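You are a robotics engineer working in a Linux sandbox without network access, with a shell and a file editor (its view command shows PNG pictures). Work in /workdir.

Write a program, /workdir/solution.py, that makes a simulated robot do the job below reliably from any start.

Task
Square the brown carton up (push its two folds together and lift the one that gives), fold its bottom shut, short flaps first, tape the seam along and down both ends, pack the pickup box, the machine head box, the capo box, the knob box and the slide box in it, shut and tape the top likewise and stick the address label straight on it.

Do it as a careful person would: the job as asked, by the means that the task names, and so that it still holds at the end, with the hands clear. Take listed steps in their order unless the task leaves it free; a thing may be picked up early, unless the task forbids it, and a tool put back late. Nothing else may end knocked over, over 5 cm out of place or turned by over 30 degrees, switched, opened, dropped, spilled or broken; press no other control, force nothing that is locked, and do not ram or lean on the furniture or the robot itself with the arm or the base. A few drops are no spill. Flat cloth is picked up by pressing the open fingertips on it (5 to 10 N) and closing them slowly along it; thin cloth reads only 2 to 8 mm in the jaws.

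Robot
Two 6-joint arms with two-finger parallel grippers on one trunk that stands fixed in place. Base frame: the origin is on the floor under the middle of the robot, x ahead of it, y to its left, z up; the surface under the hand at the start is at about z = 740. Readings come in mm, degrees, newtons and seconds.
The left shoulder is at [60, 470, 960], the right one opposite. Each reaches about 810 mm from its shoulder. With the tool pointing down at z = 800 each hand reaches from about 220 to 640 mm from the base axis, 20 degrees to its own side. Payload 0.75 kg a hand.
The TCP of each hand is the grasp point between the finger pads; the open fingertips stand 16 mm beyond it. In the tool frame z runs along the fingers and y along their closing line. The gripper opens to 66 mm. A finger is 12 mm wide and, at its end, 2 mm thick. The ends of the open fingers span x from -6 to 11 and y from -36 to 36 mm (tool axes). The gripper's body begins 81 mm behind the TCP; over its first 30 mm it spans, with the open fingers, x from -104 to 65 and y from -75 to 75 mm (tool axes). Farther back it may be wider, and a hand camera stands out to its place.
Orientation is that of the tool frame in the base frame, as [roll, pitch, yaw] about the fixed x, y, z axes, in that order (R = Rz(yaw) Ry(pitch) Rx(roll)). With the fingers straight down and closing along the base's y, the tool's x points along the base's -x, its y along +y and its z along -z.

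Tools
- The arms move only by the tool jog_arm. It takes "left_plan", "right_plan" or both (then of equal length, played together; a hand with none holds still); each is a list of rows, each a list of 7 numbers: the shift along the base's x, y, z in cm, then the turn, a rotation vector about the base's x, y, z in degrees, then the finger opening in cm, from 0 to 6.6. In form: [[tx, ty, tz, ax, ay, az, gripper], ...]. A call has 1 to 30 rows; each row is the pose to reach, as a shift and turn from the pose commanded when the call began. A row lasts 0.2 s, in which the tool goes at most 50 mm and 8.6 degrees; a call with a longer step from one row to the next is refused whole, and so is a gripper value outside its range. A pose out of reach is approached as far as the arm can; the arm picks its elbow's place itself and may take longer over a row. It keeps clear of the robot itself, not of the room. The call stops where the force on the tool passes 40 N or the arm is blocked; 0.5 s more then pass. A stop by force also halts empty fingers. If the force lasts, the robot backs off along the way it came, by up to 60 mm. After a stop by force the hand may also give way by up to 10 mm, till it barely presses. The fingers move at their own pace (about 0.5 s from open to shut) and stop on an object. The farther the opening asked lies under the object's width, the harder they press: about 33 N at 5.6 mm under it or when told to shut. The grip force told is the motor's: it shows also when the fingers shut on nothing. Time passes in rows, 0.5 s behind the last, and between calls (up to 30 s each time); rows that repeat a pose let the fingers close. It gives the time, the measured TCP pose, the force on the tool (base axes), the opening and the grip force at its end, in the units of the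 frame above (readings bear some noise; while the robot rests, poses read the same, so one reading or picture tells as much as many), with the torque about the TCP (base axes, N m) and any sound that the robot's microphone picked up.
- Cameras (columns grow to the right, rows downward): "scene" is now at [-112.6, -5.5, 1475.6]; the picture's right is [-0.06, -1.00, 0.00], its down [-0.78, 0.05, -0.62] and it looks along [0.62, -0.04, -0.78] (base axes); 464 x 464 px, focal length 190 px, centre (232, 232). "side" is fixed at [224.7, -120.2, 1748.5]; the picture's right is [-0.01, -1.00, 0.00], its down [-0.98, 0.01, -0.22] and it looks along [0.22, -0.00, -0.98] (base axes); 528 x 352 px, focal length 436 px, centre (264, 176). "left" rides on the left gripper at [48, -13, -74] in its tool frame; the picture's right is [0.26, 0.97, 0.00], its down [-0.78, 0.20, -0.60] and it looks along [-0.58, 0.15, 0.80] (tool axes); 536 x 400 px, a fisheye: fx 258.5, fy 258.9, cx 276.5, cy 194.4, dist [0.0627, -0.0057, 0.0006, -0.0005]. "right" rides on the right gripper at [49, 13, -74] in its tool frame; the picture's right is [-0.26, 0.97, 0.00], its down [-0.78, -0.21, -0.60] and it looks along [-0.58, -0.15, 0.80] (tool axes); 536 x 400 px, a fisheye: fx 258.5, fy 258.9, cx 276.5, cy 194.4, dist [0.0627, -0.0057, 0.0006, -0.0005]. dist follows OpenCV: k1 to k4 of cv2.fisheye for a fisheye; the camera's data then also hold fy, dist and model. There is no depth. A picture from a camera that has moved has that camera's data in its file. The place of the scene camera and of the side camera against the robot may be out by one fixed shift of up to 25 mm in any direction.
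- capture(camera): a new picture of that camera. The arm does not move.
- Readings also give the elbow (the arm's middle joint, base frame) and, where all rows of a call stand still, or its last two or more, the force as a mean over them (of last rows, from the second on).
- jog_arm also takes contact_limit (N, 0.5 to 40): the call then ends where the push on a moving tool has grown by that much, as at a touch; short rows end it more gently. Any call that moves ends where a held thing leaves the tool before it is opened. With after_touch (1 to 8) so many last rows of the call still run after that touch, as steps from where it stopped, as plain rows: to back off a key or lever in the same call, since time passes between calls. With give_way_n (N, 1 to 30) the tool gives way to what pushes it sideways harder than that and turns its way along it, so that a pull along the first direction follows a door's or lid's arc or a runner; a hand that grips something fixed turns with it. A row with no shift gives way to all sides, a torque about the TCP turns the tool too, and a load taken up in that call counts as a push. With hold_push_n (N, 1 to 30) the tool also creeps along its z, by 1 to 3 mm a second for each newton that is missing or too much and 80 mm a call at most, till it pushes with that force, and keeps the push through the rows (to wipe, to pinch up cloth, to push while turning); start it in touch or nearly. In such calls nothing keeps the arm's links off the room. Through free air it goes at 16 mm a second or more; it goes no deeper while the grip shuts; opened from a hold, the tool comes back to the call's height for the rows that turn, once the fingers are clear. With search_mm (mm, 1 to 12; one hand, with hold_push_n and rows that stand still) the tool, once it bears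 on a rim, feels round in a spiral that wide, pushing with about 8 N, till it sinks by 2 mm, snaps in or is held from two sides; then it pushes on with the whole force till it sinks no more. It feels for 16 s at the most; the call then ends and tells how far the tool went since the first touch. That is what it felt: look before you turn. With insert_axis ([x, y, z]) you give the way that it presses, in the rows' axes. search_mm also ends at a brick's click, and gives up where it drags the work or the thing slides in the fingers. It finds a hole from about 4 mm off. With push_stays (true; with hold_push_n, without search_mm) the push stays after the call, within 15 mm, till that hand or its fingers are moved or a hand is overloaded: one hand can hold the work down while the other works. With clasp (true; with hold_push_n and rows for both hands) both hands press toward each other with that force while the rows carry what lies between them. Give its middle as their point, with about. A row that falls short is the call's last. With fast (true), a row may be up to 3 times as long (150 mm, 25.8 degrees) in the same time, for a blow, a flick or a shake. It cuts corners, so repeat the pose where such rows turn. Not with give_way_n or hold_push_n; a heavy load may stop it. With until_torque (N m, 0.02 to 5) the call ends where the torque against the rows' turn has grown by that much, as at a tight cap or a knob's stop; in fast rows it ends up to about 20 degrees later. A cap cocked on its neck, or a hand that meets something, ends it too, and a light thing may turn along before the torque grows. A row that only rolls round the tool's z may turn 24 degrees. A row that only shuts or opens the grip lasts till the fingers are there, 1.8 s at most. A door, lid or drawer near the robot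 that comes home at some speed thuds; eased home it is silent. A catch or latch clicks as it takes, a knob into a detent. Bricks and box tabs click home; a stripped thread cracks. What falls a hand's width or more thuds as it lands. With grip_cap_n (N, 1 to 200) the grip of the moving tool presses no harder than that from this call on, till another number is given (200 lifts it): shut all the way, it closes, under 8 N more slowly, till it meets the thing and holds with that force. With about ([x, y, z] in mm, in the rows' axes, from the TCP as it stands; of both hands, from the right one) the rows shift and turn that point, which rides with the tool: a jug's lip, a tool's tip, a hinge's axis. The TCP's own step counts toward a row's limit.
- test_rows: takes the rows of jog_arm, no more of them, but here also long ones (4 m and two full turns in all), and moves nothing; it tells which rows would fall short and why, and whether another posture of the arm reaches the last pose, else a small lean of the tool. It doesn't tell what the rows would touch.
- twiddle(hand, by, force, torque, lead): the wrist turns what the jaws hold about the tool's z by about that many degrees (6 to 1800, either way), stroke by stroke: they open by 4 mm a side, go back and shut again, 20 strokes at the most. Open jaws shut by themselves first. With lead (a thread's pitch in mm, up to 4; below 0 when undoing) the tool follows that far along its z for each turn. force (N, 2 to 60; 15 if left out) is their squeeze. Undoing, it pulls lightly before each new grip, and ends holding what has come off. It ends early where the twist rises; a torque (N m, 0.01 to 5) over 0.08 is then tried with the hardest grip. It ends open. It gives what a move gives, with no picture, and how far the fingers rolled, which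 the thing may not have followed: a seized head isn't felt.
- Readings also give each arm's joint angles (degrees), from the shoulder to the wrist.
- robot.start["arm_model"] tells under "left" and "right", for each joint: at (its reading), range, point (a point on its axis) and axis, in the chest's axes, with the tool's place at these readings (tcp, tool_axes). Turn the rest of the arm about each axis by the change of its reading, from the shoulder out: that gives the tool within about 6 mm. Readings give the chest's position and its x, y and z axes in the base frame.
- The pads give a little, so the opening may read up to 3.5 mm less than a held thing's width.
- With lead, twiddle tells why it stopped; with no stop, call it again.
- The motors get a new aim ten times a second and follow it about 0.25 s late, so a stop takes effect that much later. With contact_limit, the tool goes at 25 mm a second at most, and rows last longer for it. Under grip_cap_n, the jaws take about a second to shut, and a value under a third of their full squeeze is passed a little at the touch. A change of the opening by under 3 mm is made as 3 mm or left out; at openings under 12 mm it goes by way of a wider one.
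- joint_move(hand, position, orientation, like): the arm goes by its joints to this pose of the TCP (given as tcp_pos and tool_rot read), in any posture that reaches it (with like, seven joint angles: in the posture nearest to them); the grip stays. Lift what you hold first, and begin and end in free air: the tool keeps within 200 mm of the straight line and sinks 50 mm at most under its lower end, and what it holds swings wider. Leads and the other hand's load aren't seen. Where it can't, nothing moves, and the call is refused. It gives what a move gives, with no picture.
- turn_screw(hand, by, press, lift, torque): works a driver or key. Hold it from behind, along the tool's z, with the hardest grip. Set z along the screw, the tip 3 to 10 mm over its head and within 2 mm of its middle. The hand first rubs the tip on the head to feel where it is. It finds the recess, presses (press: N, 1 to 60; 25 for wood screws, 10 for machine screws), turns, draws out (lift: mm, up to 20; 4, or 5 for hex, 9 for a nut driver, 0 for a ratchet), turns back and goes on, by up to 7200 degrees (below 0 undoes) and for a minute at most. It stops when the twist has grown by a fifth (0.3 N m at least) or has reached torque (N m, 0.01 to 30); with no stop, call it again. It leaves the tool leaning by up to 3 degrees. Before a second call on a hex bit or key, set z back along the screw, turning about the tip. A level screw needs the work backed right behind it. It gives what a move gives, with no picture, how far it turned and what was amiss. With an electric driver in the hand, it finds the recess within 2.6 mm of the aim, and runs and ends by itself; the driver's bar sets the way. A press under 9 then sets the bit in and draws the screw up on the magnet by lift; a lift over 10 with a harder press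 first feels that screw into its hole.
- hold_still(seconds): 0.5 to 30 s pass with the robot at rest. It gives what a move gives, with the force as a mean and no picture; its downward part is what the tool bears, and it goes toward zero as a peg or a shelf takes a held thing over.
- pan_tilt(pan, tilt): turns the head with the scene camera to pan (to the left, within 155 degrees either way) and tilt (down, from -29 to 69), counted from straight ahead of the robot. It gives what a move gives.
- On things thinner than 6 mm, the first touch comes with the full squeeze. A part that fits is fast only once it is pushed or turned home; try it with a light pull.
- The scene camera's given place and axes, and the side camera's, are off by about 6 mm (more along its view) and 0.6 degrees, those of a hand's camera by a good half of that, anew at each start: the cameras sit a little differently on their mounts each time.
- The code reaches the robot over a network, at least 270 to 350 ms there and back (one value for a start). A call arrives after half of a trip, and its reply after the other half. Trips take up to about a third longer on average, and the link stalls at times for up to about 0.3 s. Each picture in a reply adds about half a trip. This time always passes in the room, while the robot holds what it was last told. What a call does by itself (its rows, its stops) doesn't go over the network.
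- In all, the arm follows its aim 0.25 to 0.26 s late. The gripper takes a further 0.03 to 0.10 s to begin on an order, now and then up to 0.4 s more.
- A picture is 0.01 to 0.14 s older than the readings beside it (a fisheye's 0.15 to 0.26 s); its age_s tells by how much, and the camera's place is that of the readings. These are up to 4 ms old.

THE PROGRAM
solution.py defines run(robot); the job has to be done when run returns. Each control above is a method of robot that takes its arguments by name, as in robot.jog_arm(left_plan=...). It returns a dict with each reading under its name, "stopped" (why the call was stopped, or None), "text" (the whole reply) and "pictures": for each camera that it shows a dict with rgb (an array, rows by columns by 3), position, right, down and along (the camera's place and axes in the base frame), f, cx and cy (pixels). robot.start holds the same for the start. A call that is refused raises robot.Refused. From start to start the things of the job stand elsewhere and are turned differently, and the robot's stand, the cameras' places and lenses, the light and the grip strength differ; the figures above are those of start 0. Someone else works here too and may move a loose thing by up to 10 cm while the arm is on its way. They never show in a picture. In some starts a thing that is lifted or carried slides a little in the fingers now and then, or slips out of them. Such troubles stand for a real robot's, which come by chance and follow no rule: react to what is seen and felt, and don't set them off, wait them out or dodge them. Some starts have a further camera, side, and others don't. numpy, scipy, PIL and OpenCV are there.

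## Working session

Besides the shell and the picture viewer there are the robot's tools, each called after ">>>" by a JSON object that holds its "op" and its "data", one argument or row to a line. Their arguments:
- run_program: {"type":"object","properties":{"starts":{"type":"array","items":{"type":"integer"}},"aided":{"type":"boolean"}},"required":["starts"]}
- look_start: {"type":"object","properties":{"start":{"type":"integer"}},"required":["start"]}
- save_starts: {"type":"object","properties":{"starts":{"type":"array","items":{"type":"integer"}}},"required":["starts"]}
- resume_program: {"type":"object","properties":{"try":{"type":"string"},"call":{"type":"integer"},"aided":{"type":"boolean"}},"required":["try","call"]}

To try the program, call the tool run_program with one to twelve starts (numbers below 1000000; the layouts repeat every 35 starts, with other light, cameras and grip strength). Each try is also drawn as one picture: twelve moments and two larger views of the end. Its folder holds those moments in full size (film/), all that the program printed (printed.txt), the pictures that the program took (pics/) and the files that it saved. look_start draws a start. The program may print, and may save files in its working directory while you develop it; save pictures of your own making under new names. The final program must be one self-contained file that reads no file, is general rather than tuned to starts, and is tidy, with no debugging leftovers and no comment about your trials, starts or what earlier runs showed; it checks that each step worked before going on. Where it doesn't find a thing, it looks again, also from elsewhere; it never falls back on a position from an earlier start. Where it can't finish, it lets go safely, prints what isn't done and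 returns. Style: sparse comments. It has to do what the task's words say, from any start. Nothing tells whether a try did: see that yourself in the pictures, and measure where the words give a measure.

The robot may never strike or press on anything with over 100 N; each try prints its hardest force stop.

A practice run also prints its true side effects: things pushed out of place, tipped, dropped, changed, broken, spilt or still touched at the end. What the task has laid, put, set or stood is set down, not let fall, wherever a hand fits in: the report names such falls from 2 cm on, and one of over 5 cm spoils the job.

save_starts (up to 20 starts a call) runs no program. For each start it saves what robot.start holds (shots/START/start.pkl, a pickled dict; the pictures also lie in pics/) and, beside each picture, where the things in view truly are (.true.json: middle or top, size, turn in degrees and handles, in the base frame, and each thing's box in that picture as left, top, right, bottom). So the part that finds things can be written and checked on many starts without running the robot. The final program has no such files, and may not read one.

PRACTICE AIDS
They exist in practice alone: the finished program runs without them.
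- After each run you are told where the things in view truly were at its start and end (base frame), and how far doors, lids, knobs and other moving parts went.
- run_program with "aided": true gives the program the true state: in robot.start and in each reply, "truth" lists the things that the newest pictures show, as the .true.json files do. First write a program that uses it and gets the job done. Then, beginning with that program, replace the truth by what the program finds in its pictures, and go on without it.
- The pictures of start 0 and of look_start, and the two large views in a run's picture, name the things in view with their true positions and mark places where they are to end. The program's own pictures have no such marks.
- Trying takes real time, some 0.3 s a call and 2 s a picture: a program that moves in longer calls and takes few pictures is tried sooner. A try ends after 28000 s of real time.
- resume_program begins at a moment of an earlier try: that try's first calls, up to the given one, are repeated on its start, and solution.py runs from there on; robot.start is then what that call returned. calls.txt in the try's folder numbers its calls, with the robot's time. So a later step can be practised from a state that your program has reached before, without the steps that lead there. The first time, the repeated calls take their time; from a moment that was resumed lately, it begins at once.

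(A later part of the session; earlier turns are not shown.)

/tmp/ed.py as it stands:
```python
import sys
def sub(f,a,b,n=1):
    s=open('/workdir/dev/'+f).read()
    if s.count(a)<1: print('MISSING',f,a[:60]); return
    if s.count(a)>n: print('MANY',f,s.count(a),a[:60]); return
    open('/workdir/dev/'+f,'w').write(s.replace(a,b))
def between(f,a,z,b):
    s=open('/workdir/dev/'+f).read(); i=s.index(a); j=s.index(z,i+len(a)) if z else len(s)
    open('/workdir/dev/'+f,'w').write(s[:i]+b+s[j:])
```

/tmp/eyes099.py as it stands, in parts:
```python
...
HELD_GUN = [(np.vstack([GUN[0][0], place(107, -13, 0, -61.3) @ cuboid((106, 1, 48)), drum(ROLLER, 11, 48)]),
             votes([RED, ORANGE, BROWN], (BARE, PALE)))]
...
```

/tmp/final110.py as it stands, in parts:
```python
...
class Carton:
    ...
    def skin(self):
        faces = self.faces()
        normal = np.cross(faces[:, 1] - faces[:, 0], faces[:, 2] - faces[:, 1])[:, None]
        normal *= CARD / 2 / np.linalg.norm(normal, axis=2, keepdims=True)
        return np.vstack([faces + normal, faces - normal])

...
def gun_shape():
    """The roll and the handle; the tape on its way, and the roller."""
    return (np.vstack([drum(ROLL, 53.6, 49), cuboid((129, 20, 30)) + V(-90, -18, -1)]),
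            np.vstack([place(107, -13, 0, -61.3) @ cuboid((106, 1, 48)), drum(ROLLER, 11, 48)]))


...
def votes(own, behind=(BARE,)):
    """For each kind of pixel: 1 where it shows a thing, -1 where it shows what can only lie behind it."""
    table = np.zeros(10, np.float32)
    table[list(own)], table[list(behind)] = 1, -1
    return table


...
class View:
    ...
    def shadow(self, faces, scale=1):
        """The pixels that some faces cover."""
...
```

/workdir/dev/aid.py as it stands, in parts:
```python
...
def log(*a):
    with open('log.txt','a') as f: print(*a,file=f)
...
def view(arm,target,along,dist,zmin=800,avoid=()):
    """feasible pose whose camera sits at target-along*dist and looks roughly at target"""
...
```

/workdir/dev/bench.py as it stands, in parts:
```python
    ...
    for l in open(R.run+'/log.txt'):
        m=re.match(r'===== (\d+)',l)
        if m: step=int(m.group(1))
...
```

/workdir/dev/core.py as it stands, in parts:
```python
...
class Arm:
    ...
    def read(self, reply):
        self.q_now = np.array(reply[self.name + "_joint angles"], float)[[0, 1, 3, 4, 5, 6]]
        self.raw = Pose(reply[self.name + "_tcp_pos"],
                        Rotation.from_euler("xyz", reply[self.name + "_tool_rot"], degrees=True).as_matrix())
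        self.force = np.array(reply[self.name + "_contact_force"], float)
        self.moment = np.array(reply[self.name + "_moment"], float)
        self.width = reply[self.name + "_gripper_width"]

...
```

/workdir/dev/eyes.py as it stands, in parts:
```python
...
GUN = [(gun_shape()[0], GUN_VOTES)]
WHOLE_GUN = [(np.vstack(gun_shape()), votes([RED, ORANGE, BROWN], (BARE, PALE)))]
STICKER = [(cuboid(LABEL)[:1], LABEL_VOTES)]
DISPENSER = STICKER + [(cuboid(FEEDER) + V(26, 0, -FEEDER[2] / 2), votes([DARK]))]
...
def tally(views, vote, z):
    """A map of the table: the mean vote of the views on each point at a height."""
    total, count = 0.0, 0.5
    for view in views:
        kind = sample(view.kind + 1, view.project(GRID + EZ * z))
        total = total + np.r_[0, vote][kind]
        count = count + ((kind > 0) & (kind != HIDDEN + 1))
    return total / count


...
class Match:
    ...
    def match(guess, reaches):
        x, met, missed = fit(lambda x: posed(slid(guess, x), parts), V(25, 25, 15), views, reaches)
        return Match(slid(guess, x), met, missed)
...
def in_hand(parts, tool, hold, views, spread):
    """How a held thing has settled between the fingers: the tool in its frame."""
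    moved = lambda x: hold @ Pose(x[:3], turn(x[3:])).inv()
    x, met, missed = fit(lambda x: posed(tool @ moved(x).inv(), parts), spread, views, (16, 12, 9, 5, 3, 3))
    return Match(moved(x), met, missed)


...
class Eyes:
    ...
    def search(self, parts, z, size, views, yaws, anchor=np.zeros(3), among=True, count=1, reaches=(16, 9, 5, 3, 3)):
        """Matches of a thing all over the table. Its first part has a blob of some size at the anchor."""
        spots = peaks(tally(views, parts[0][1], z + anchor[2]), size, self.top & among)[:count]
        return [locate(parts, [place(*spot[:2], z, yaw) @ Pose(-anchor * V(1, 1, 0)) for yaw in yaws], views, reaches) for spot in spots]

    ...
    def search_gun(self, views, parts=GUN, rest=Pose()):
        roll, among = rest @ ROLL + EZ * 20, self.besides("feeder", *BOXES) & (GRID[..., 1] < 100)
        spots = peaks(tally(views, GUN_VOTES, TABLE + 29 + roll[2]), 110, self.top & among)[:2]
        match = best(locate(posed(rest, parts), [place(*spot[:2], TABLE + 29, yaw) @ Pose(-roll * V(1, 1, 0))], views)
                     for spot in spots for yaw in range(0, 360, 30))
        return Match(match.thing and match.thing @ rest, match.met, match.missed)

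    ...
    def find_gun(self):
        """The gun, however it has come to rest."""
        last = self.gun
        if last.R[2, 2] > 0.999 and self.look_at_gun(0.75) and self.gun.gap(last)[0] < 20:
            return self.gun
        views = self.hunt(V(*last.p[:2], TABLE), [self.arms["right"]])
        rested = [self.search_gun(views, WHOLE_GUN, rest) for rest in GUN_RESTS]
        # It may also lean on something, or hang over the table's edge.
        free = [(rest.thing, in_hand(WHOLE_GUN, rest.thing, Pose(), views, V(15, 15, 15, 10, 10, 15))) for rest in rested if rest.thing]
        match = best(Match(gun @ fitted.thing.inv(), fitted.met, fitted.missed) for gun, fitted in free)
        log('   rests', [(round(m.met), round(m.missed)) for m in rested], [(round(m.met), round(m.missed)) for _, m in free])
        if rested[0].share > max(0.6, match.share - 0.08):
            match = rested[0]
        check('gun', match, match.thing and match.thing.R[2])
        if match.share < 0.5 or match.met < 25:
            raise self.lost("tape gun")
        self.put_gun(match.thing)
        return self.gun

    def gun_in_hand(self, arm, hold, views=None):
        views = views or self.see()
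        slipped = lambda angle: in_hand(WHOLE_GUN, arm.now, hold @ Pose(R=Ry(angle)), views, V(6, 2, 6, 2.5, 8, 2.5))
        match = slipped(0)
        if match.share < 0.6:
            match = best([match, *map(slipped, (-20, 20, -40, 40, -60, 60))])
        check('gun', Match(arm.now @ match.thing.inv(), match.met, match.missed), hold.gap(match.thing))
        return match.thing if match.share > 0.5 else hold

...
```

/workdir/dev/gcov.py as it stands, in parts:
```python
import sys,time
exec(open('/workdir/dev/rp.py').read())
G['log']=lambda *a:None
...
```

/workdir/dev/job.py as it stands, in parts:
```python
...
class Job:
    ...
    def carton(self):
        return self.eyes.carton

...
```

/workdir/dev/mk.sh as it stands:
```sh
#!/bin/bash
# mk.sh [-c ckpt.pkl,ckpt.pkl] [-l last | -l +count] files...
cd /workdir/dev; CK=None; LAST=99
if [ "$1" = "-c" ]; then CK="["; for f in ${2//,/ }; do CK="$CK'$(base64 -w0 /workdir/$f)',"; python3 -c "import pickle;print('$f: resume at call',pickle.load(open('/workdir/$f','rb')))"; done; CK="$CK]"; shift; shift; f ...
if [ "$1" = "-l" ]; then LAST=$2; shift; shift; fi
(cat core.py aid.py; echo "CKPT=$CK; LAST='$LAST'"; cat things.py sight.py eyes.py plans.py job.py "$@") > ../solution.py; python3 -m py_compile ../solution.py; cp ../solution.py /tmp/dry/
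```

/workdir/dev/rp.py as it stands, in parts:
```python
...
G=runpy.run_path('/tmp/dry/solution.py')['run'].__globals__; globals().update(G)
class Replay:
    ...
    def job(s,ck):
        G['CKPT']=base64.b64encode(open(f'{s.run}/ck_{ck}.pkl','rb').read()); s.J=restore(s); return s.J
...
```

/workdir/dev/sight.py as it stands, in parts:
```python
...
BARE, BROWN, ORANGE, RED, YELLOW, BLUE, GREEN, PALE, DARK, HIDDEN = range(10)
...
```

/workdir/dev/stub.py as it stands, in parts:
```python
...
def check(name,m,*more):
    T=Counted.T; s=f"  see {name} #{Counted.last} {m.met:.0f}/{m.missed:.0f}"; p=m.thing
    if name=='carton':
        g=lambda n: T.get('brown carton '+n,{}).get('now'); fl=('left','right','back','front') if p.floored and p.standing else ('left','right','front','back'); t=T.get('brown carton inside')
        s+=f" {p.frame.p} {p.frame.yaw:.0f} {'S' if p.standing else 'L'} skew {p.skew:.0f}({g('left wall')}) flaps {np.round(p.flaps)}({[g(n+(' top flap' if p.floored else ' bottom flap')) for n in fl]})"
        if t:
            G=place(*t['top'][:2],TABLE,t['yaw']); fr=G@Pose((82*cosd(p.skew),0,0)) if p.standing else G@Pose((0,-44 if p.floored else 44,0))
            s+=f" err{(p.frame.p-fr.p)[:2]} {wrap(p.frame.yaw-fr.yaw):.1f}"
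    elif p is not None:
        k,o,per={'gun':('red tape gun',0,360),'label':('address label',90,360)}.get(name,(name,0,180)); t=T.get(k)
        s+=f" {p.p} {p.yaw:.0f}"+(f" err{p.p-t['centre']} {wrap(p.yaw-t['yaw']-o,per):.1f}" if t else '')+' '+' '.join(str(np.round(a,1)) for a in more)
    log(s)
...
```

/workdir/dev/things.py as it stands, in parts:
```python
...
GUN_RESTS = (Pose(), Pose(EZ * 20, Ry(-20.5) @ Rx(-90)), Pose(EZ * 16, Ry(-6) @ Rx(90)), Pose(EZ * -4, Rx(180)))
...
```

View /workdir/v/a.png

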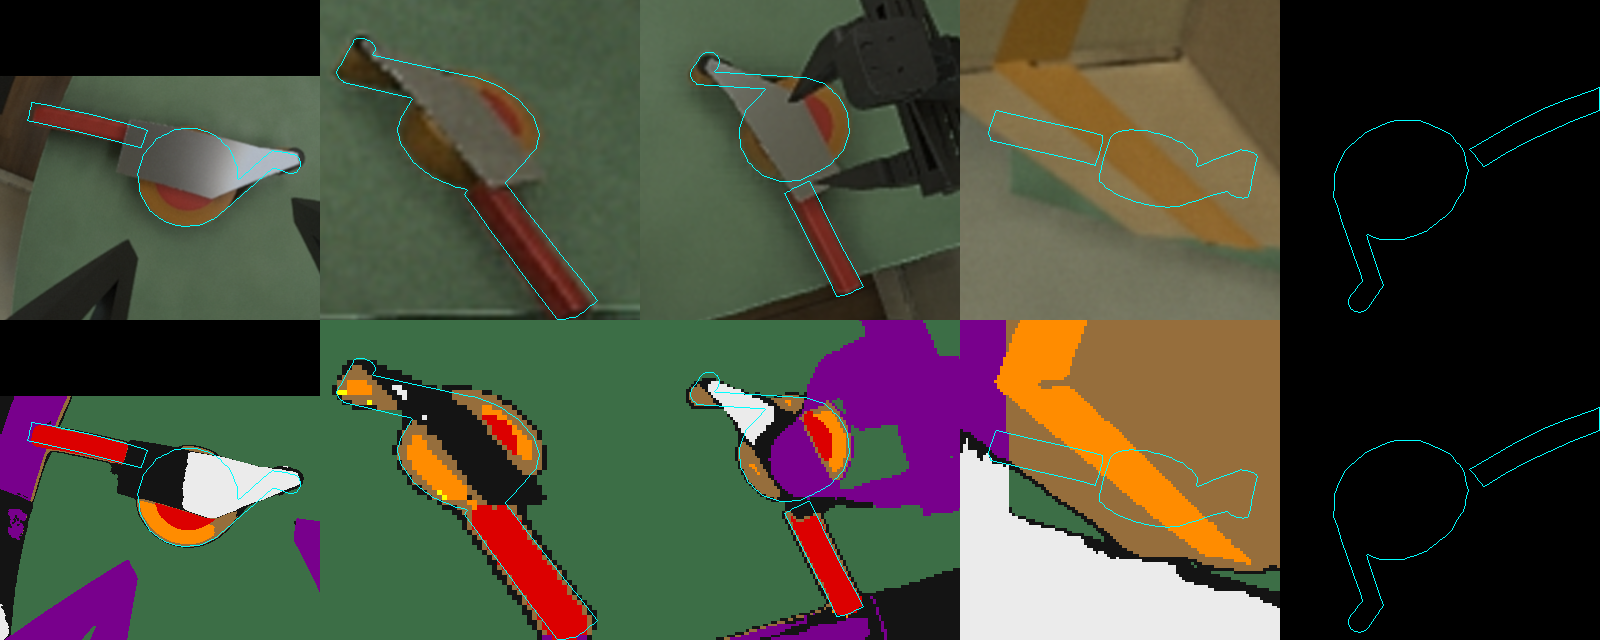

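```bash
cd /workdir; python3 - <<'E'
exec(open('/tmp/ed.py').read())
sub('eyes.py','''WHOLE_GUN = [(np.vstack(gun_shape()), votes([RED, ORANGE, BROWN], (BARE, PALE)))]
''','''HELD_GUN, FALLEN_GUN = ([(np.vstack(gun_shape()), votes([RED, ORANGE, BROWN], behind))] for behind in ((BARE, PALE), (BARE,)))
''')
sub('eyes.py','''        rested = [self.search_gun(views, WHOLE_GUN, rest) for rest in GUN_RESTS]
''','''        for view in views:
            view.kind[(view.shadow(self.carton.skin()) > 0) & np.isin(view.kind, (BROWN, ORANGE))] = HIDDEN
        rested = [self.search_gun(views, FALLEN_GUN, rest) for rest in GUN_RESTS]
''')
sub('eyes.py','in_hand(WHOLE_GUN, rest.thing,','in_hand(FALLEN_GUN, rest.thing,')
sub('eyes.py','in_hand(WHOLE_GUN, arm.now,','in_hand(HELD_GUN, arm.now,')
E
grep -n WHOLE_GUN dev/*.py | cut -c1-120; bash dev/mk.sh stub.py; grep -c "rests" runs/*/log.txt | grep -v ":0" | tr '\n' ' '; sed -n '/^def restore/,/^def /p' dev/aid.py
```

```text
runs/104_start21/log.txt:3 runs/105_start28/log.txt:1 runs/106_start14/log.txt:1 runs/106_start17/log.txt:1 runs/107_start2/log.txt:1 runs/107_start36/log.txt:2 runs/108_start21/log.txt:1 runs/109_start2/log.txt:2 runs/111_start109/log.txt:3 runs/111_start112/log.txt:1 runs/111_start116/log.txt:2 runs/111_start118/log.txt:1 runs/117_start121/log.txt:2 def restore(robot):
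    class U(pickle.Unpickler):
        def persistent_load(s,k): return robot if k=='robot' else None if k=='none' else globals()[k]
    got=[]
    for c in CKPT if isinstance(CKPT,list) else [CKPT]:
        f=io.BytesIO(base64.b64decode(c)); got.append((pickle.load(f),U(f).load()))
    robot.n,o=min(got,key=lambda g:abs(g[1].rig.reply['clock']-robot.start.get('clock',0)))
    Counted.first=robot.n
    o.eyes.__dict__.setdefault('ways',{}); o.__dict__.setdefault('barred',[]); o.__dict__.setdefault('spoilt',[]); o.__dict__.setdefault('awkward',False); o.__dict__.setdefault('skimming',-2.5)
    if 'wall' not in o.room and o.eyes.top is not None: o.room['wall']=(Pose((300,min(GRID[o.eyes.top][:,1].min(),-720)-110,1000)),(2000,200,1000))
    return o
def cal20(rig):
```

```bash
cd /workdir; cat > /tmp/t.py <<'E'
exec(open('/workdir/dev/rp.py').read())
import re
G['check']=lambda *a:None; G['log']=lambda *a:None
for run in sys.argv[1:]:
    lines=open(f'/workdir/runs/{run}/log.txt').read().split('\n'); step=None; cart=None
    for i,l in enumerate(lines):
        m=re.match(r'===== (\d+)',l)
        if m: step=int(m.group(1))
        if 'rests' in l:
            n=int(re.search(r'#(\d+)',lines[i+1]).group(1)); old=re.search(r'(\d+/\d+)',lines[i+1]).group(1)
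            try:
                R=Replay(run); cks=[k for k in (step,step+1,step-1) if os.path.exists(R.run+f'/ck_{k}.pkl')]; J=R.job(cks[0]); E=J.eyes
                ns=[k for k in sorted(R.L) if k<=n][-5:]
                if R.L[ns[0]][0]!='right' or R.L[ns[1]][0]!='scene' : ns=[k for k in sorted(R.L) if k<=n][-4:]
                views=R.views(*ns); E.hunt=lambda *a:views; E.look_at_gun=lambda *a:None; got=[]
                G['check']=lambda name,m,*a:got.append(m)
                try: E.find_gun()
                except Mishap as e: print('   ',e)
                m=got[-1]; T=R.T.get('red tape gun',{})
                print(run,n,'old',old,'new',round(m.met),round(m.missed),m.thing.p.round(),round(m.thing.yaw),'tilt',round(np.degrees(np.arccos(m.thing.R[2,2]))),'| true',T.get('centre'),T.get('yaw'),T.get('tilt'),flush=True)
            except Exception as e: print(run,n,'ERR',repr(e)[:100])
E
export OMP_NUM_THREADS=1; (python3 /tmp/t.py 104_start21 105_start28 106_start14 106_start17 107_start2 107_start36 108_start21 > /tmp/o1 2>&1 & python3 /tmp/t.py 109_start2 111_start109 111_start112 111_start116 111_start118 117_start121 > /tmp/o2 2>&1; wait); cat /tmp/o1 /tmp/o2 | cut -c1-200
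```

```text
104_start21 442 ERR TypeError("unsupported operand type(s) for +: 'NoneType' and 'int'")
104_start21 456 ERR TypeError("unsupported operand type(s) for +: 'NoneType' and 'int'")
104_start21 470 ERR TypeError("unsupported operand type(s) for +: 'NoneType' and 'int'")
105_start28 373 ERR TypeError("unsupported operand type(s) for +: 'NoneType' and 'int'")
106_start14 964 old 218/28 new 201 22 [ 545. -603.  769.] 59 tilt 0 | true [536.0, -607.0, 769.0] 59.0 0
106_start17 983 old 227/36 new 228 34 [ 502. -718.  769.] 20 tilt 0 | true [496.0, -722.0, 769.0] 20.0 0
107_start2 967 old 236/45 new 233 22 [ 450. -553.  769.] 51 tilt 0 | true [448.0, -551.0, 769.0] 51.0 0
107_start36 1018 old 171/107 new 174 21 [ 416. -524.  768.] 61 tilt 175 | true [415.0, -527.0, 767.0] 61.0 176
107_start36 1025 old 191/127 new 188 5 [ 416. -524.  768.] 61 tilt 176 | true [415.0, -527.0, 767.0] 61.0 176
108_start21 92 ERR TypeError("unsupported operand type(s) for +: 'NoneType' and 'int'")
109_start2 85 ERR TypeError("unsupported operand type(s) for +: 'NoneType' and 'int'")
109_start2 110 ERR TypeError("unsupported operand type(s) for +: 'NoneType' and 'int'")
111_start109 975 old 120/29 new 121 6 [ 355. -660.  763.] 132 tilt 177 | true [357.0, -659.0, 767.0] 133.0 176
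111_start109 990 old 180/56 new 179 1 [ 445. -647.  765.] 16 tilt 176 | true [445.0, -644.0, 767.0] 16.0 176
111_start109 1033 old 219/31 new 210 13 [ 535. -629.  769.] 106 tilt 0 | true [540.0, -627.0, 769.0] 106.0 0
111_start112 381 old 187/63 new 186 14 [ 501. -694.  769.] -5 tilt 0 | true [503.0, -692.0, 769.0] -4.0 0
111_start116 420 old 171/69 new 153 17 [ 646. -583.  769.] 161 tilt 176 | true [652.0, -588.0, 767.0] 161.0 176
111_start116 427 old 209/135 new 206 37 [ 649. -584.  767.] 161 tilt 176 | true [652.0, -588.0, 767.0] 161.0 176
111_start118 381 old 198/71 new 198 17 [ 493. -644.  769.] 2 tilt 0 | true [501.0, -643.0, 769.0] 2.0 0
117_start121 706 old 135/135 new 136 8 [ 368. -585.  769.] 10 tilt 173 | true [372.0, -582.0, 767.0] 10.0 176
117_start121 718 old 128/119 new 128 8 [ 369. -586.  767.] 9 tilt 177 | true [372.0, -582.0, 767.0] 10.0 176
```

>>> {"op": "run_program", "data": {
  "starts": [132,133,134,135,136,137,138,139,140,141,142,143],
  "aided": true
}}

```text
start 132: the program ran to its end; ended at 1932 s after 1046 calls; force stops 0; side effects: none; picture: runs/118_start132/film.png
truly, at the start (base frame, mm): brown carton middle [410.0, -130.0, 742.0], turned -90.0 degrees; pickup box middle [288.0, 184.0, 759.0], turned 151.0 degrees; brown carton inside top [365.0, -130.0, 823.0], turned -90.0 degrees; machine head box middle [415.0, 273.0, 756.0], turned -82.0 degrees; capo box middle [315.0, 21.0, 753.0], turned -6.0 degrees; knob box middle [335.0, 94.0, 754.0], turned 85.0 degrees; slide box middle [409.0, 156.0, 756.0], turned 64.0 degrees; address label middle [520.0, 170.0, 815.0], turned -90.0 degrees; brown carton left bottom flap middle [323.0, -90.0, 748.0], turned to 0.0 degrees (shut 90.0, open 0.0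); brown carton front bottom flap middle [319.0, -130.0, 742.0], turned to 0.0 degrees (shut 90.0, open 0.0); brown carton left wall middle [410.0, -90.0, 748.0], turned to 2.0 degrees (shut 90.0, open 0.0); brown carton left top flap middle [497.0, -90.0, 748.0], turned to 0.0 degrees (shut 90.0, open 0.0); brown carton back bottom flap middle [319.0, -290.0, 751.0], turned to 0.0 degrees (shut 90.0, open 0.0); brown carton front top flap middle [501.0, -130.0, 742.0], turned to 0.0 degrees (shut 90.0, open 0.0); brown carton back wall middle [410.0, -290.0, 751.0], turned to 178.0 degrees (shut 90.0, open 0.0); label feeder middle [546.0, 170.0, 777.0], turned -90.0 degrees
truly, at the end (base frame, mm): brown carton middle [443.0, -122.0, 792.0], turned -54.0 degrees; address label middle [346.0, -199.0, 845.0], turned -143.0 degrees; brown carton left top flap middle [332.0, -107.0, 839.0], turned to 89.9 degrees (shut 90.0, open 0.0); label feeder middle [546.0, 170.0, 777.0], turned -90.0 degrees; brown carton left wall middle [306.0, -76.0, 792.0], turned to 87.6 degrees (shut 90.0, open 0.0); red tape gun middle [450.0, -553.0, 769.0], turned 14.0 degrees; brown carton right top flap middle [426.0, -240.0, 839.0], turned to 89.9 degrees (shut 90.0, open 0.0); brown carton back top flap middle [348.0, -201.0, 843.0], turned to 90.2 degrees (shut 90.0, open 0.0); brown carton front top flap middle [410.0, -147.0, 843.0], turned to 90.1 degrees (shut 90.0, open 0.0); brown carton right wall middle [451.0, -272.0, 792.0], turned to 87.6 degrees (shut 90.0, open 0.0); brown carton back wall middle [315.0, -225.0, 792.0], turned to 92.4 degrees (shut 90.0, open 0.0)
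truly, parts that move: brown carton left bottom flap turns from 90 (shut) to 0 (open) degrees: 0 at the start, 0 to 98.2 on the way, 89.7 at the end; brown carton front bottom flap turns from 90 (shut) to 0 (open) degrees: 0 at the start, -3.1 to 90.5 on the way, 90 at the end; brown carton left wall turns from 90 (shut) to 0 (open) degrees: 2 at the start, 2 to 92.1 on the way, 87.6 at the end; brown carton left top flap turns from 90 (shut) to 0 (open) degrees: 0 at the start, 0 to 90 on the way, 89.9 at the end; brown carton back bottom flap turns from 90 (shut) to 0 (open) degrees: 0 at the start, -3.2 to 90.3 on the way, 90 at the end; brown carton front top flap turns from 90 (shut) to 0 (open) degrees: 0 at the start, -40.6 to 90.3 on the way, 90.1 at the end; brown carton back wall turns from 90 (shut) to 0 (open) degrees: 178 at the start, 87.9 to 178 on the way, 92.4 at the end; brown carton back top flap turns from 90 (shut) to 0 (open) degrees: 0 at the start, -35.4 to 90.3 on the way, 90.2 at the end
trying again: out of reach

start 133: the program ran to its end; ended at 1829 s after 974 calls; force stops 0; side effects: pc gun on the floor; picture: runs/118_start133/film.png
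truly, at the start (base frame, mm): pickup box middle [347.0, 134.0, 759.0], turned 39.0 degrees; brown carton inside top [355.0, -177.0, 823.0], turned -81.0 degrees; machine head box middle [494.0, 226.0, 756.0], turned 94.0 degrees; capo box middle [368.0, 36.0, 753.0], turned 9.0 degrees; knob box middle [410.0, 293.0, 754.0], turned -79.0 degrees; slide box middle [653.0, 108.0, 756.0], turned -142.0 degrees; address label middle [458.0, 78.0, 815.0], turned -90.0 degrees; brown carton left wall middle [393.0, -130.0, 748.0], turned to 2.0 degrees (shut 90.0, open 0.0); brown carton left bottom flap middle [307.0, -144.0, 748.0], turned to 0.0 degrees (shut 90.0, open 0.0); brown carton left top flap middle [479.0, -117.0, 748.0], turned to 0.0 degrees (shut 90.0, open 0.0); brown carton front bottom flap middle [309.0, -184.0, 742.0], turned to 0.0 degrees (shut 90.0, open 0.0); brown carton front top flap middle [489.0, -156.0, 742.0], turned to 0.0 degrees (shut 90.0, open 0.0); brown carton back wall middle [424.0, -328.0, 751.0], turned to 178.0 degrees (shut 90.0, open 0.0); brown carton back bottom flap middle [334.0, -342.0, 751.0], turned to 0.0 degrees (shut 90.0, open 0.0); brown carton back top flap middle [514.0, -314.0, 751.0], turned to 0.0 degrees (shut 90.0, open 0.0); label feeder middle [484.0, 78.0, 777.0], turned -90.0 degrees
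truly, at the end (base frame, mm): brown carton middle [439.0, -135.0, 792.0], turned -54.0 degrees; pickup box middle [407.0, -230.0, 766.0], turned -55.0 degrees; knob box middle [345.0, -143.0, 819.0], turned -53.0 degrees; slide box middle [408.0, -229.0, 801.0], turned 126.0 degrees; address label middle [458.0, 78.0, 815.0], turned -90.0 degrees; brown carton right top flap middle [421.0, -252.0, 840.0], turned to 88.8 degrees (shut 90.0, open 0.0); brown carton back top flap middle [337.0, -216.0, 868.0], turned to 53.0 degrees (shut 90.0, open 0.0); label feeder middle [484.0, 78.0, 777.0], turned -90.0 degrees; brown carton right wall middle [446.0, -284.0, 792.0], turned to 87.6 degrees (shut 90.0, open 0.0); brown carton front top flap middle [416.0, -151.0, 872.0], turned to 45.5 degrees (shut 90.0, open 0.0); brown carton back wall middle [310.0, -235.0, 792.0], turned to 92.4 degrees (shut 90.0, open 0.0); brown carton right bottom flap middle [421.0, -252.0, 745.0], turned to 89.7 degrees (shut 90.0, open 0.0); brown carton left top flap middle [328.0, -118.0, 840.0], turned to 88.7 degrees (shut 90.0, open 0.0); brown carton left wall middle [303.0, -86.0, 792.0], turned to 87.6 degrees (shut 90.0, open 0.0); brown carton front bottom flap middle [406.0, -158.0, 742.0], turned to 90.0 degrees (shut 90.0, open 0.0)
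truly, parts that move: brown carton left wall turns from 90 (shut) to 0 (open) degrees: 2 at the start, 2 to 92.1 on the way, 87.6 at the end; brown carton left bottom flap turns from 90 (shut) to 0 (open) degrees: 0 at the start, 0 to 93.6 on the way, 89.7 at the end; brown carton left top flap turns from 90 (shut) to 0 (open) degrees: 0 at the start, 0 to 92.6 on the way, 88.7 at the end; brown carton front bottom flap turns from 90 (shut) to 0 (open) degrees: 0 at the start, -3.4 to 90.5 on the way, 90 at the end; brown carton front top flap turns from 90 (shut) to 0 (open) degrees: 0 at the start, -39.3 to 90.3 on the way, 45.5 at the end; brown carton back wall turns from 90 (shut) to 0 (open) degrees: 178 at the start, 87.9 to 178 on the way, 92.4 at the end; brown carton back bottom flap turns from 90 (shut) to 0 (open) degrees: 0 at the start, -2.1 to 90.3 on the way, 90 at the end; brown carton back top flap turns from 90 (shut) to 0 (open) degrees: 0 at the start, -36.4 to 90.5 on the way, 53 at the end
trying again: the right arm doesn't get where it is sent
trying again: stopped in row 13 (right hand): the held thing left the tool; the commanded pose is now the measured one
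trying again: the tape gun isn't to be seen
trying again: the tape gun isn't to be seen
trying again: the tape gun isn't to be seen
trying again: the tape doesn't take
trying again: the tape gun isn't to be seen
trying again: the tape gun isn't to be seen
trying again: the tape gun isn't to be seen
trying again: the tape gun isn't to be seen
TROUBLE 11 the tape gun isn't put back

start 134: the program ran to its end; ended at 2213 s after 1178 calls; force stops 0; side effects: none; picture: runs/118_start134/film.png
truly, at the start (base frame, mm): brown carton middle [372.0, -229.0, 742.0], turned -76.0 degrees; pickup box middle [419.0, 50.0, 759.0], turned -9.0 degrees; brown carton inside top [329.0, -240.0, 823.0], turned -76.0 degrees; machine head box middle [537.0, 5.0, 756.0], turned -174.0 degrees; capo box middle [321.0, 32.0, 753.0], turned -110.0 degrees; knob box middle [311.0, 187.0, 754.0], turned -112.0 degrees; slide box middle [544.0, -121.0, 756.0], turned 9.0 degrees; address label middle [528.0, 129.0, 815.0], turned -84.0 degrees; brown carton back wall middle [411.0, -384.0, 751.0], turned to 178.0 degrees (shut 90.0, open 0.0); brown carton back top flap middle [500.0, -362.0, 751.0], turned to 0.0 degrees (shut 90.0, open 0.0); brown carton back bottom flap middle [323.0, -406.0, 751.0], turned to 0.0 degrees (shut 90.0, open 0.0); brown carton front top flap middle [461.0, -207.0, 742.0], turned to 0.0 degrees (shut 90.0, open 0.0); label feeder middle [554.0, 132.0, 777.0], turned -84.0 degrees; brown carton left wall middle [363.0, -190.0, 748.0], turned to 2.0 degrees (shut 90.0, open 0.0); brown carton front bottom flap middle [284.0, -251.0, 742.0], turned to 0.0 degrees (shut 90.0, open 0.0); brown carton left top flap middle [447.0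, -169.0, 748.0], turned to 0.0 degrees (shut 90.0, open 0.0)
truly, at the end (base frame, mm): brown carton middle [440.0, -128.0, 792.0], turned -53.0 degrees; address label middle [343.0, -205.0, 845.0], turned -143.0 degrees; label feeder middle [554.0, 132.0, 777.0], turned -84.0 degrees; brown carton right top flap middle [424.0, -246.0, 839.0], turned to 89.9 degrees (shut 90.0, open 0.0); brown carton left top flap middle [329.0, -114.0, 839.0], turned to 89.9 degrees (shut 90.0, open 0.0); brown carton left wall middle [303.0, -83.0, 792.0], turned to 87.6 degrees (shut 90.0, open 0.0); brown carton back top flap middle [346.0, -207.0, 843.0], turned to 90.2 degrees (shut 90.0, open 0.0); brown carton right wall middle [450.0, -277.0, 792.0], turned to 87.6 degrees (shut 90.0, open 0.0); red tape gun middle [454.0, -629.0, 769.0], turned 10.0 degrees; brown carton front top flap middle [407.0, -153.0, 843.0], turned to 90.1 degrees (shut 90.0, open 0.0); brown carton back wall middle [313.0, -232.0, 792.0], turned to 92.4 degrees (shut 90.0, open 0.0)
truly, parts that move: brown carton back wall turns from 90 (shut) to 0 (open) degrees: 178 at the start, 88.2 to 178 on the way, 92.4 at the end; brown carton back top flap turns from 90 (shut) to 0 (open) degrees: 0 at the start, -36.5 to 90.5 on the way, 90.2 at the end; brown carton back bottom flap turns from 90 (shut) to 0 (open) degrees: 0 at the start, -6.1 to 90.3 on the way, 90 at the end; brown carton front top flap turns from 90 (shut) to 0 (open) degrees: 0 at the start, -41 to 90.3 on the way, 90.1 at the end; brown carton left wall turns from 90 (shut) to 0 (open) degrees: 2 at the start, 2 to 91.8 on the way, 87.6 at the end; brown carton front bottom flap turns from 90 (shut) to 0 (open) degrees: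 0 at the start, -4.3 to 90.3 on the way, 90 at the end; brown carton left top flap turns from 90 (shut) to 0 (open) degrees: 0 at the start, 0 to 92.4 on the way, 89.9 at the end; brown carton left bottom flap turns from 90 (shut) to 0 (open) degrees: 0 at the start, 0 to 103.7 on the way, 89.7 at the end
trying again: a long flap isn't down
trying again: a long flap isn't down
trying again: a long flap isn't down

start 135: the program ran to its end; ended at 1923 s after 1118 calls; force stops 2, the hardest at 44 N; side effects: none; picture: runs/118_start135/film.png
truly, at the start (base frame, mm): brown carton middle [372.0, -224.0, 742.0], turned -88.0 degrees; pickup box middle [305.0, 80.0, 759.0], turned -86.0 degrees; brown carton inside top [328.0, -225.0, 823.0], turned -88.0 degrees; machine head box middle [314.0, 172.0, 756.0], turned -175.0 degrees; capo box middle [300.0, -32.0, 753.0], turned 129.0 degrees; knob box middle [492.0, 216.0, 754.0], turned 65.0 degrees; slide box middle [548.0, -181.0, 756.0], turned -85.0 degrees; address label middle [446.0, 59.0, 815.0], turned -113.0 degrees; brown carton back top flap middle [470.0, -380.0, 751.0], turned to 0.0 degrees (shut 90.0, open 0.0); label feeder middle [470.0, 49.0, 777.0], turned -113.0 degrees; brown carton back wall middle [378.0, -384.0, 751.0], turned to 178.0 degrees (shut 90.0, open 0.0); brown carton front top flap middle [464.0, -220.0, 742.0], turned to 0.0 degrees (shut 90.0, open 0.0); brown carton back bottom flap middle [287.0, -387.0, 751.0], turned to 0.0 degrees (shut 90.0, open 0.0); brown carton left top flap middle [458.0, -180.0, 748.0], turned to 0.0 degrees (shut 90.0, open 0.0); brown carton left wall middle [371.0, -184.0, 748.0], turned to 2.0 degrees (shut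 90.0, open 0.0); brown carton front bottom flap middle [281.0, -227.0, 742.0], turned to 0.0 degrees (shut 90.0, open 0.0)
truly, at the end (base frame, mm): brown carton middle [475.0, -137.0, 792.0], turned -56.0 degrees; address label middle [375.0, -209.0, 845.0], turned -146.0 degrees; label feeder middle [469.0, 51.0, 777.0], turned -115.0 degrees; brown carton left top flap middle [365.0, -117.0, 839.0], turned to 89.9 degrees (shut 90.0, open 0.0); brown carton right top flap middle [452.0, -254.0, 839.0], turned to 89.9 degrees (shut 90.0, open 0.0); brown carton left wall middle [341.0, -84.0, 792.0], turned to 87.6 degrees (shut 90.0, open 0.0); brown carton back top flap middle [376.0, -210.0, 843.0], turned to 90.2 degrees (shut 90.0, open 0.0); brown carton right wall middle [476.0, -287.0, 792.0], turned to 87.6 degrees (shut 90.0, open 0.0); brown carton back wall middle [342.0, -233.0, 792.0], turned to 92.4 degrees (shut 90.0, open 0.0); brown carton front top flap middle [441.0, -160.0, 843.0], turned to 90.1 degrees (shut 90.0, open 0.0); red tape gun middle [538.0, -629.0, 769.0], turned 8.0 degrees
truly, parts that move: brown carton back top flap turns from 90 (shut) to 0 (open) degrees: 0 at the start, -44.4 to 90.3 on the way, 90.2 at the end; brown carton back wall turns from 90 (shut) to 0 (open) degrees: 178 at the start, 89.2 to 178 on the way, 92.4 at the end; brown carton front top flap turns from 90 (shut) to 0 (open) degrees: 0 at the start, -35.6 to 90.3 on the way, 90.1 at the end; brown carton back bottom flap turns from 90 (shut) to 0 (open) degrees: 0 at the start, -2.9 to 90.3 on the way, 90 at the end; brown carton left top flap turns from 90 (shut) to 0 (open) degrees: 0 at the start, 0 to 90 on the way, 89.9 at the end; brown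 carton left wall turns from 90 (shut) to 0 (open) degrees: 2 at the start, 2 to 90.8 on the way, 87.6 at the end; brown carton front bottom flap turns from 90 (shut) to 0 (open) degrees: 0 at the start, -3.4 to 90.3 on the way, 90 at the end; brown carton right wall turns from 90 (shut) to 0 (open) degrees: 2 at the start, 2 to 90.8 on the way, 87.6 at the end
trying again: stopped in row 28 (left hand): the held thing left the tool; the commanded pose is now the measured one
trying again: the capo box has slipped out
trying again: stopped in row 5 (left hand): the force on the tool passed its limit at 44 N (the readings are from after the stop); the commanded pose is now the measured one
trying again: stopped in row 5 (left hand): the force on the tool passed its limit at 43 N (the readings are from after the stop); the commanded pose is now the measured one
trying again: stopped in row 5 (left hand): the held thing left the tool; the commanded pose is now the measured one
trying again: the machine head box has slipped out
trying again: out of reach

start 136: the program ran to its end; ended at 2137 s after 1167 calls; force stops 0; side effects: none; picture: runs/118_start136/film.png
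truly, at the start (base frame, mm): pickup box middle [314.0, 103.0, 759.0], turned -41.0 degrees; brown carton inside top [477.0, -313.0, 823.0], turned -102.0 degrees; machine head box middle [438.0, -15.0, 756.0], turned 100.0 degrees; capo box middle [336.0, -45.0, 753.0], turned -26.0 degrees; knob box middle [347.0, -156.0, 754.0], turned -135.0 degrees; slide box middle [643.0, -151.0, 756.0], turned -94.0 degrees; address label middle [578.0, -27.0, 815.0], turned -71.0 degrees; brown carton back bottom flap middle [398.0, -460.0, 751.0], turned to 0.0 degrees (shut 90.0, open 0.0); brown carton back wall middle [488.0, -479.0, 751.0], turned to 178.0 degrees (shut 90.0, open 0.0); brown carton front bottom flap middle [431.0, -304.0, 742.0], turned to 0.0 degrees (shut 90.0, open 0.0); brown carton left bottom flap middle [443.0, -265.0, 748.0], turned to 0.0 degrees (shut 90.0, open 0.0); brown carton left wall middle [529.0, -283.0, 748.0], turned to 2.0 degrees (shut 90.0, open 0.0); label feeder middle [602.0, -18.0, 777.0], turned -71.0 degrees; brown carton back top flap middle [577.0, -498.0, 751.0], turned to 0.0 degrees (shut 90.0, open 0.0); brown carton front top flap middle [610.0, -341.0, 742.0], turned to 0.0 degrees (shut 90.0, open 0.0); brown carton left top flap middle [614.0, -301.0, 748.0], turned to 0.0 degrees (shut 90.0, open 0.0)
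truly, at the end (base frame, mm): brown carton middle [447.0, -177.0, 792.0], turned -52.0 degrees; address label middle [347.0, -251.0, 845.0], turned -142.0 degrees; brown carton right top flap middle [432.0, -290.0, 839.0], turned to 89.9 degrees (shut 90.0, open 0.0); brown carton back top flap middle [348.0, -250.0, 843.0], turned to 90.2 degrees (shut 90.0, open 0.0); brown carton right wall middle [456.0, -322.0, 792.0], turned to 91.0 degrees (shut 90.0, open 0.0); brown carton back wall middle [316.0, -275.0, 792.0], turned to 89.0 degrees (shut 90.0, open 0.0); brown carton front top flap middle [415.0, -202.0, 843.0], turned to 90.1 degrees (shut 90.0, open 0.0); brown carton left top flap middle [331.0, -163.0, 839.0], turned to 89.9 degrees (shut 90.0, open 0.0); brown carton left wall middle [306.0, -130.0, 792.0], turned to 91.0 degrees (shut 90.0, open 0.0); red tape gun middle [422.0, -690.0, 769.0], turned 7.0 degrees; label feeder middle [602.0, -18.0, 777.0], turned -71.0 degrees
truly, parts that move: brown carton back bottom flap turns from 90 (shut) to 0 (open) degrees: 0 at the start, -3.7 to 90.3 on the way, 90 at the end; brown carton back wall turns from 90 (shut) to 0 (open) degrees: 178 at the start, 88.6 to 178 on the way, 89 at the end; brown carton front bottom flap turns from 90 (shut) to 0 (open) degrees: 0 at the start, -3.7 to 90.3 on the way, 90 at the end; brown carton left bottom flap turns from 90 (shut) to 0 (open) degrees: 0 at the start, 0 to 99.2 on the way, 89.7 at the end; brown carton left wall turns from 90 (shut) to 0 (open) degrees: 2 at the start, 2 to 91.4 on the way, 91 at the end; brown carton back top flap turns from 90 (shut) to 0 (open) degrees: 0 at the start, -42.7 to 90.4 on the way, 90.2 at the end; brown carton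 front top flap turns from 90 (shut) to 0 (open) degrees: 0 at the start, -38.3 to 90.3 on the way, 90.1 at the end; brown carton left top flap turns from 90 (shut) to 0 (open) degrees: 0 at the start, 0 to 93.6 on the way, 89.9 at the end
trying again: a long flap isn't down

start 137: the program ran to its end; ended at 2217 s after 1169 calls; force stops 0; side effects: none; picture: runs/118_start137/film.png
truly, at the start (base frame, mm): pickup box middle [394.0, 148.0, 759.0], turned 89.0 degrees; brown carton inside top [440.0, -144.0, 823.0], turned -98.0 degrees; machine head box middle [418.0, 266.0, 756.0], turned 164.0 degrees; capo box middle [289.0, 74.0, 753.0], turned 115.0 degrees; knob box middle [419.0, 43.0, 754.0], turned -63.0 degrees; slide box middle [592.0, 52.0, 756.0], turned -91.0 degrees; address label middle [520.0, 170.0, 815.0], turned -90.0 degrees; brown carton left bottom flap middle [404.0, -98.0, 748.0], turned to 0.0 degrees (shut 90.0, open 0.0); brown carton front bottom flap middle [394.0, -137.0, 742.0], turned to 0.0 degrees (shut 90.0, open 0.0); brown carton back bottom flap middle [371.0, -296.0, 751.0], turned to 0.0 degrees (shut 90.0, open 0.0); label feeder middle [546.0, 170.0, 777.0], turned -90.0 degrees; brown carton left wall middle [490.0, -111.0, 748.0], turned to 2.0 degrees (shut 90.0, open 0.0); brown carton back wall middle [461.0, -309.0, 751.0], turned to 178.0 degrees (shut 90.0, open 0.0)
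truly, at the end (base frame, mm): brown carton middle [454.0, -114.0, 792.0], turned -53.0 degrees; address label middle [361.0, -189.0, 845.0], turned -143.0 degrees; brown carton left top flap middle [343.0, -100.0, 839.0], turned to 89.9 degrees (shut 90.0, open 0.0); label feeder middle [546.0, 170.0, 777.0], turned -90.0 degrees; brown carton left wall middle [317.0, -69.0, 792.0], turned to 87.6 degrees (shut 90.0, open 0.0); brown carton right top flap middle [438.0, -232.0, 839.0], turned to 89.9 degrees (shut 90.0, open 0.0); brown carton front top flap middle [422.0, -138.0, 843.0], turned to 90.1 degrees (shut 90.0, open 0.0); brown carton back top flap middle [360.0, -193.0, 843.0], turned to 90.2 degrees (shut 90.0, open 0.0); brown carton right wall middle [464.0, -263.0, 792.0], turned to 87.6 degrees (shut 90.0, open 0.0); red tape gun middle [516.0, -577.0, 769.0], turned -3.0 degrees; brown carton back wall middle [327.0, -218.0, 792.0], turned to 92.4 degrees (shut 90.0, open 0.0)
truly, parts that move: brown carton left bottom flap turns from 90 (shut) to 0 (open) degrees: 0 at the start, 0 to 91.7 on the way, 89.7 at the end; brown carton front bottom flap turns from 90 (shut) to 0 (open) degrees: 0 at the start, -3.3 to 90.3 on the way, 90 at the end; brown carton back bottom flap turns from 90 (shut) to 0 (open) degrees: 0 at the start, -2 to 90.3 on the way, 90 at the end; brown carton left wall turns from 90 (shut) to 0 (open) degrees: 2 at the start, 2 to 91.3 on the way, 87.6 at the end; brown carton back wall turns from 90 (shut) to 0 (open) degrees: 178 at the start, 88.8 to 178 on the way, 92.4 at the end; brown carton back top flap turns from 90 (shut) to 0 (open) degrees: 0 at the start, -37.6 to 90.3 on the way, 90.2 at the end; brown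 carton right bottom flap turns from 90 (shut) to 0 (open) degrees: -0 at the start, -0 to 93.3 on the way, 89.7 at the end; brown carton right wall turns from 90 (shut) to 0 (open) degrees: 2 at the start, 2 to 91.3 on the way, 87.6 at the end
trying again: stopped in row 4 (right hand): the held thing left the tool; the commanded pose is now the measured one

start 138: the program ran to its end; ended at 2172 s after 1255 calls; force stops 4, the hardest at 40 N; side effects: none; picture: runs/118_start138/film.png
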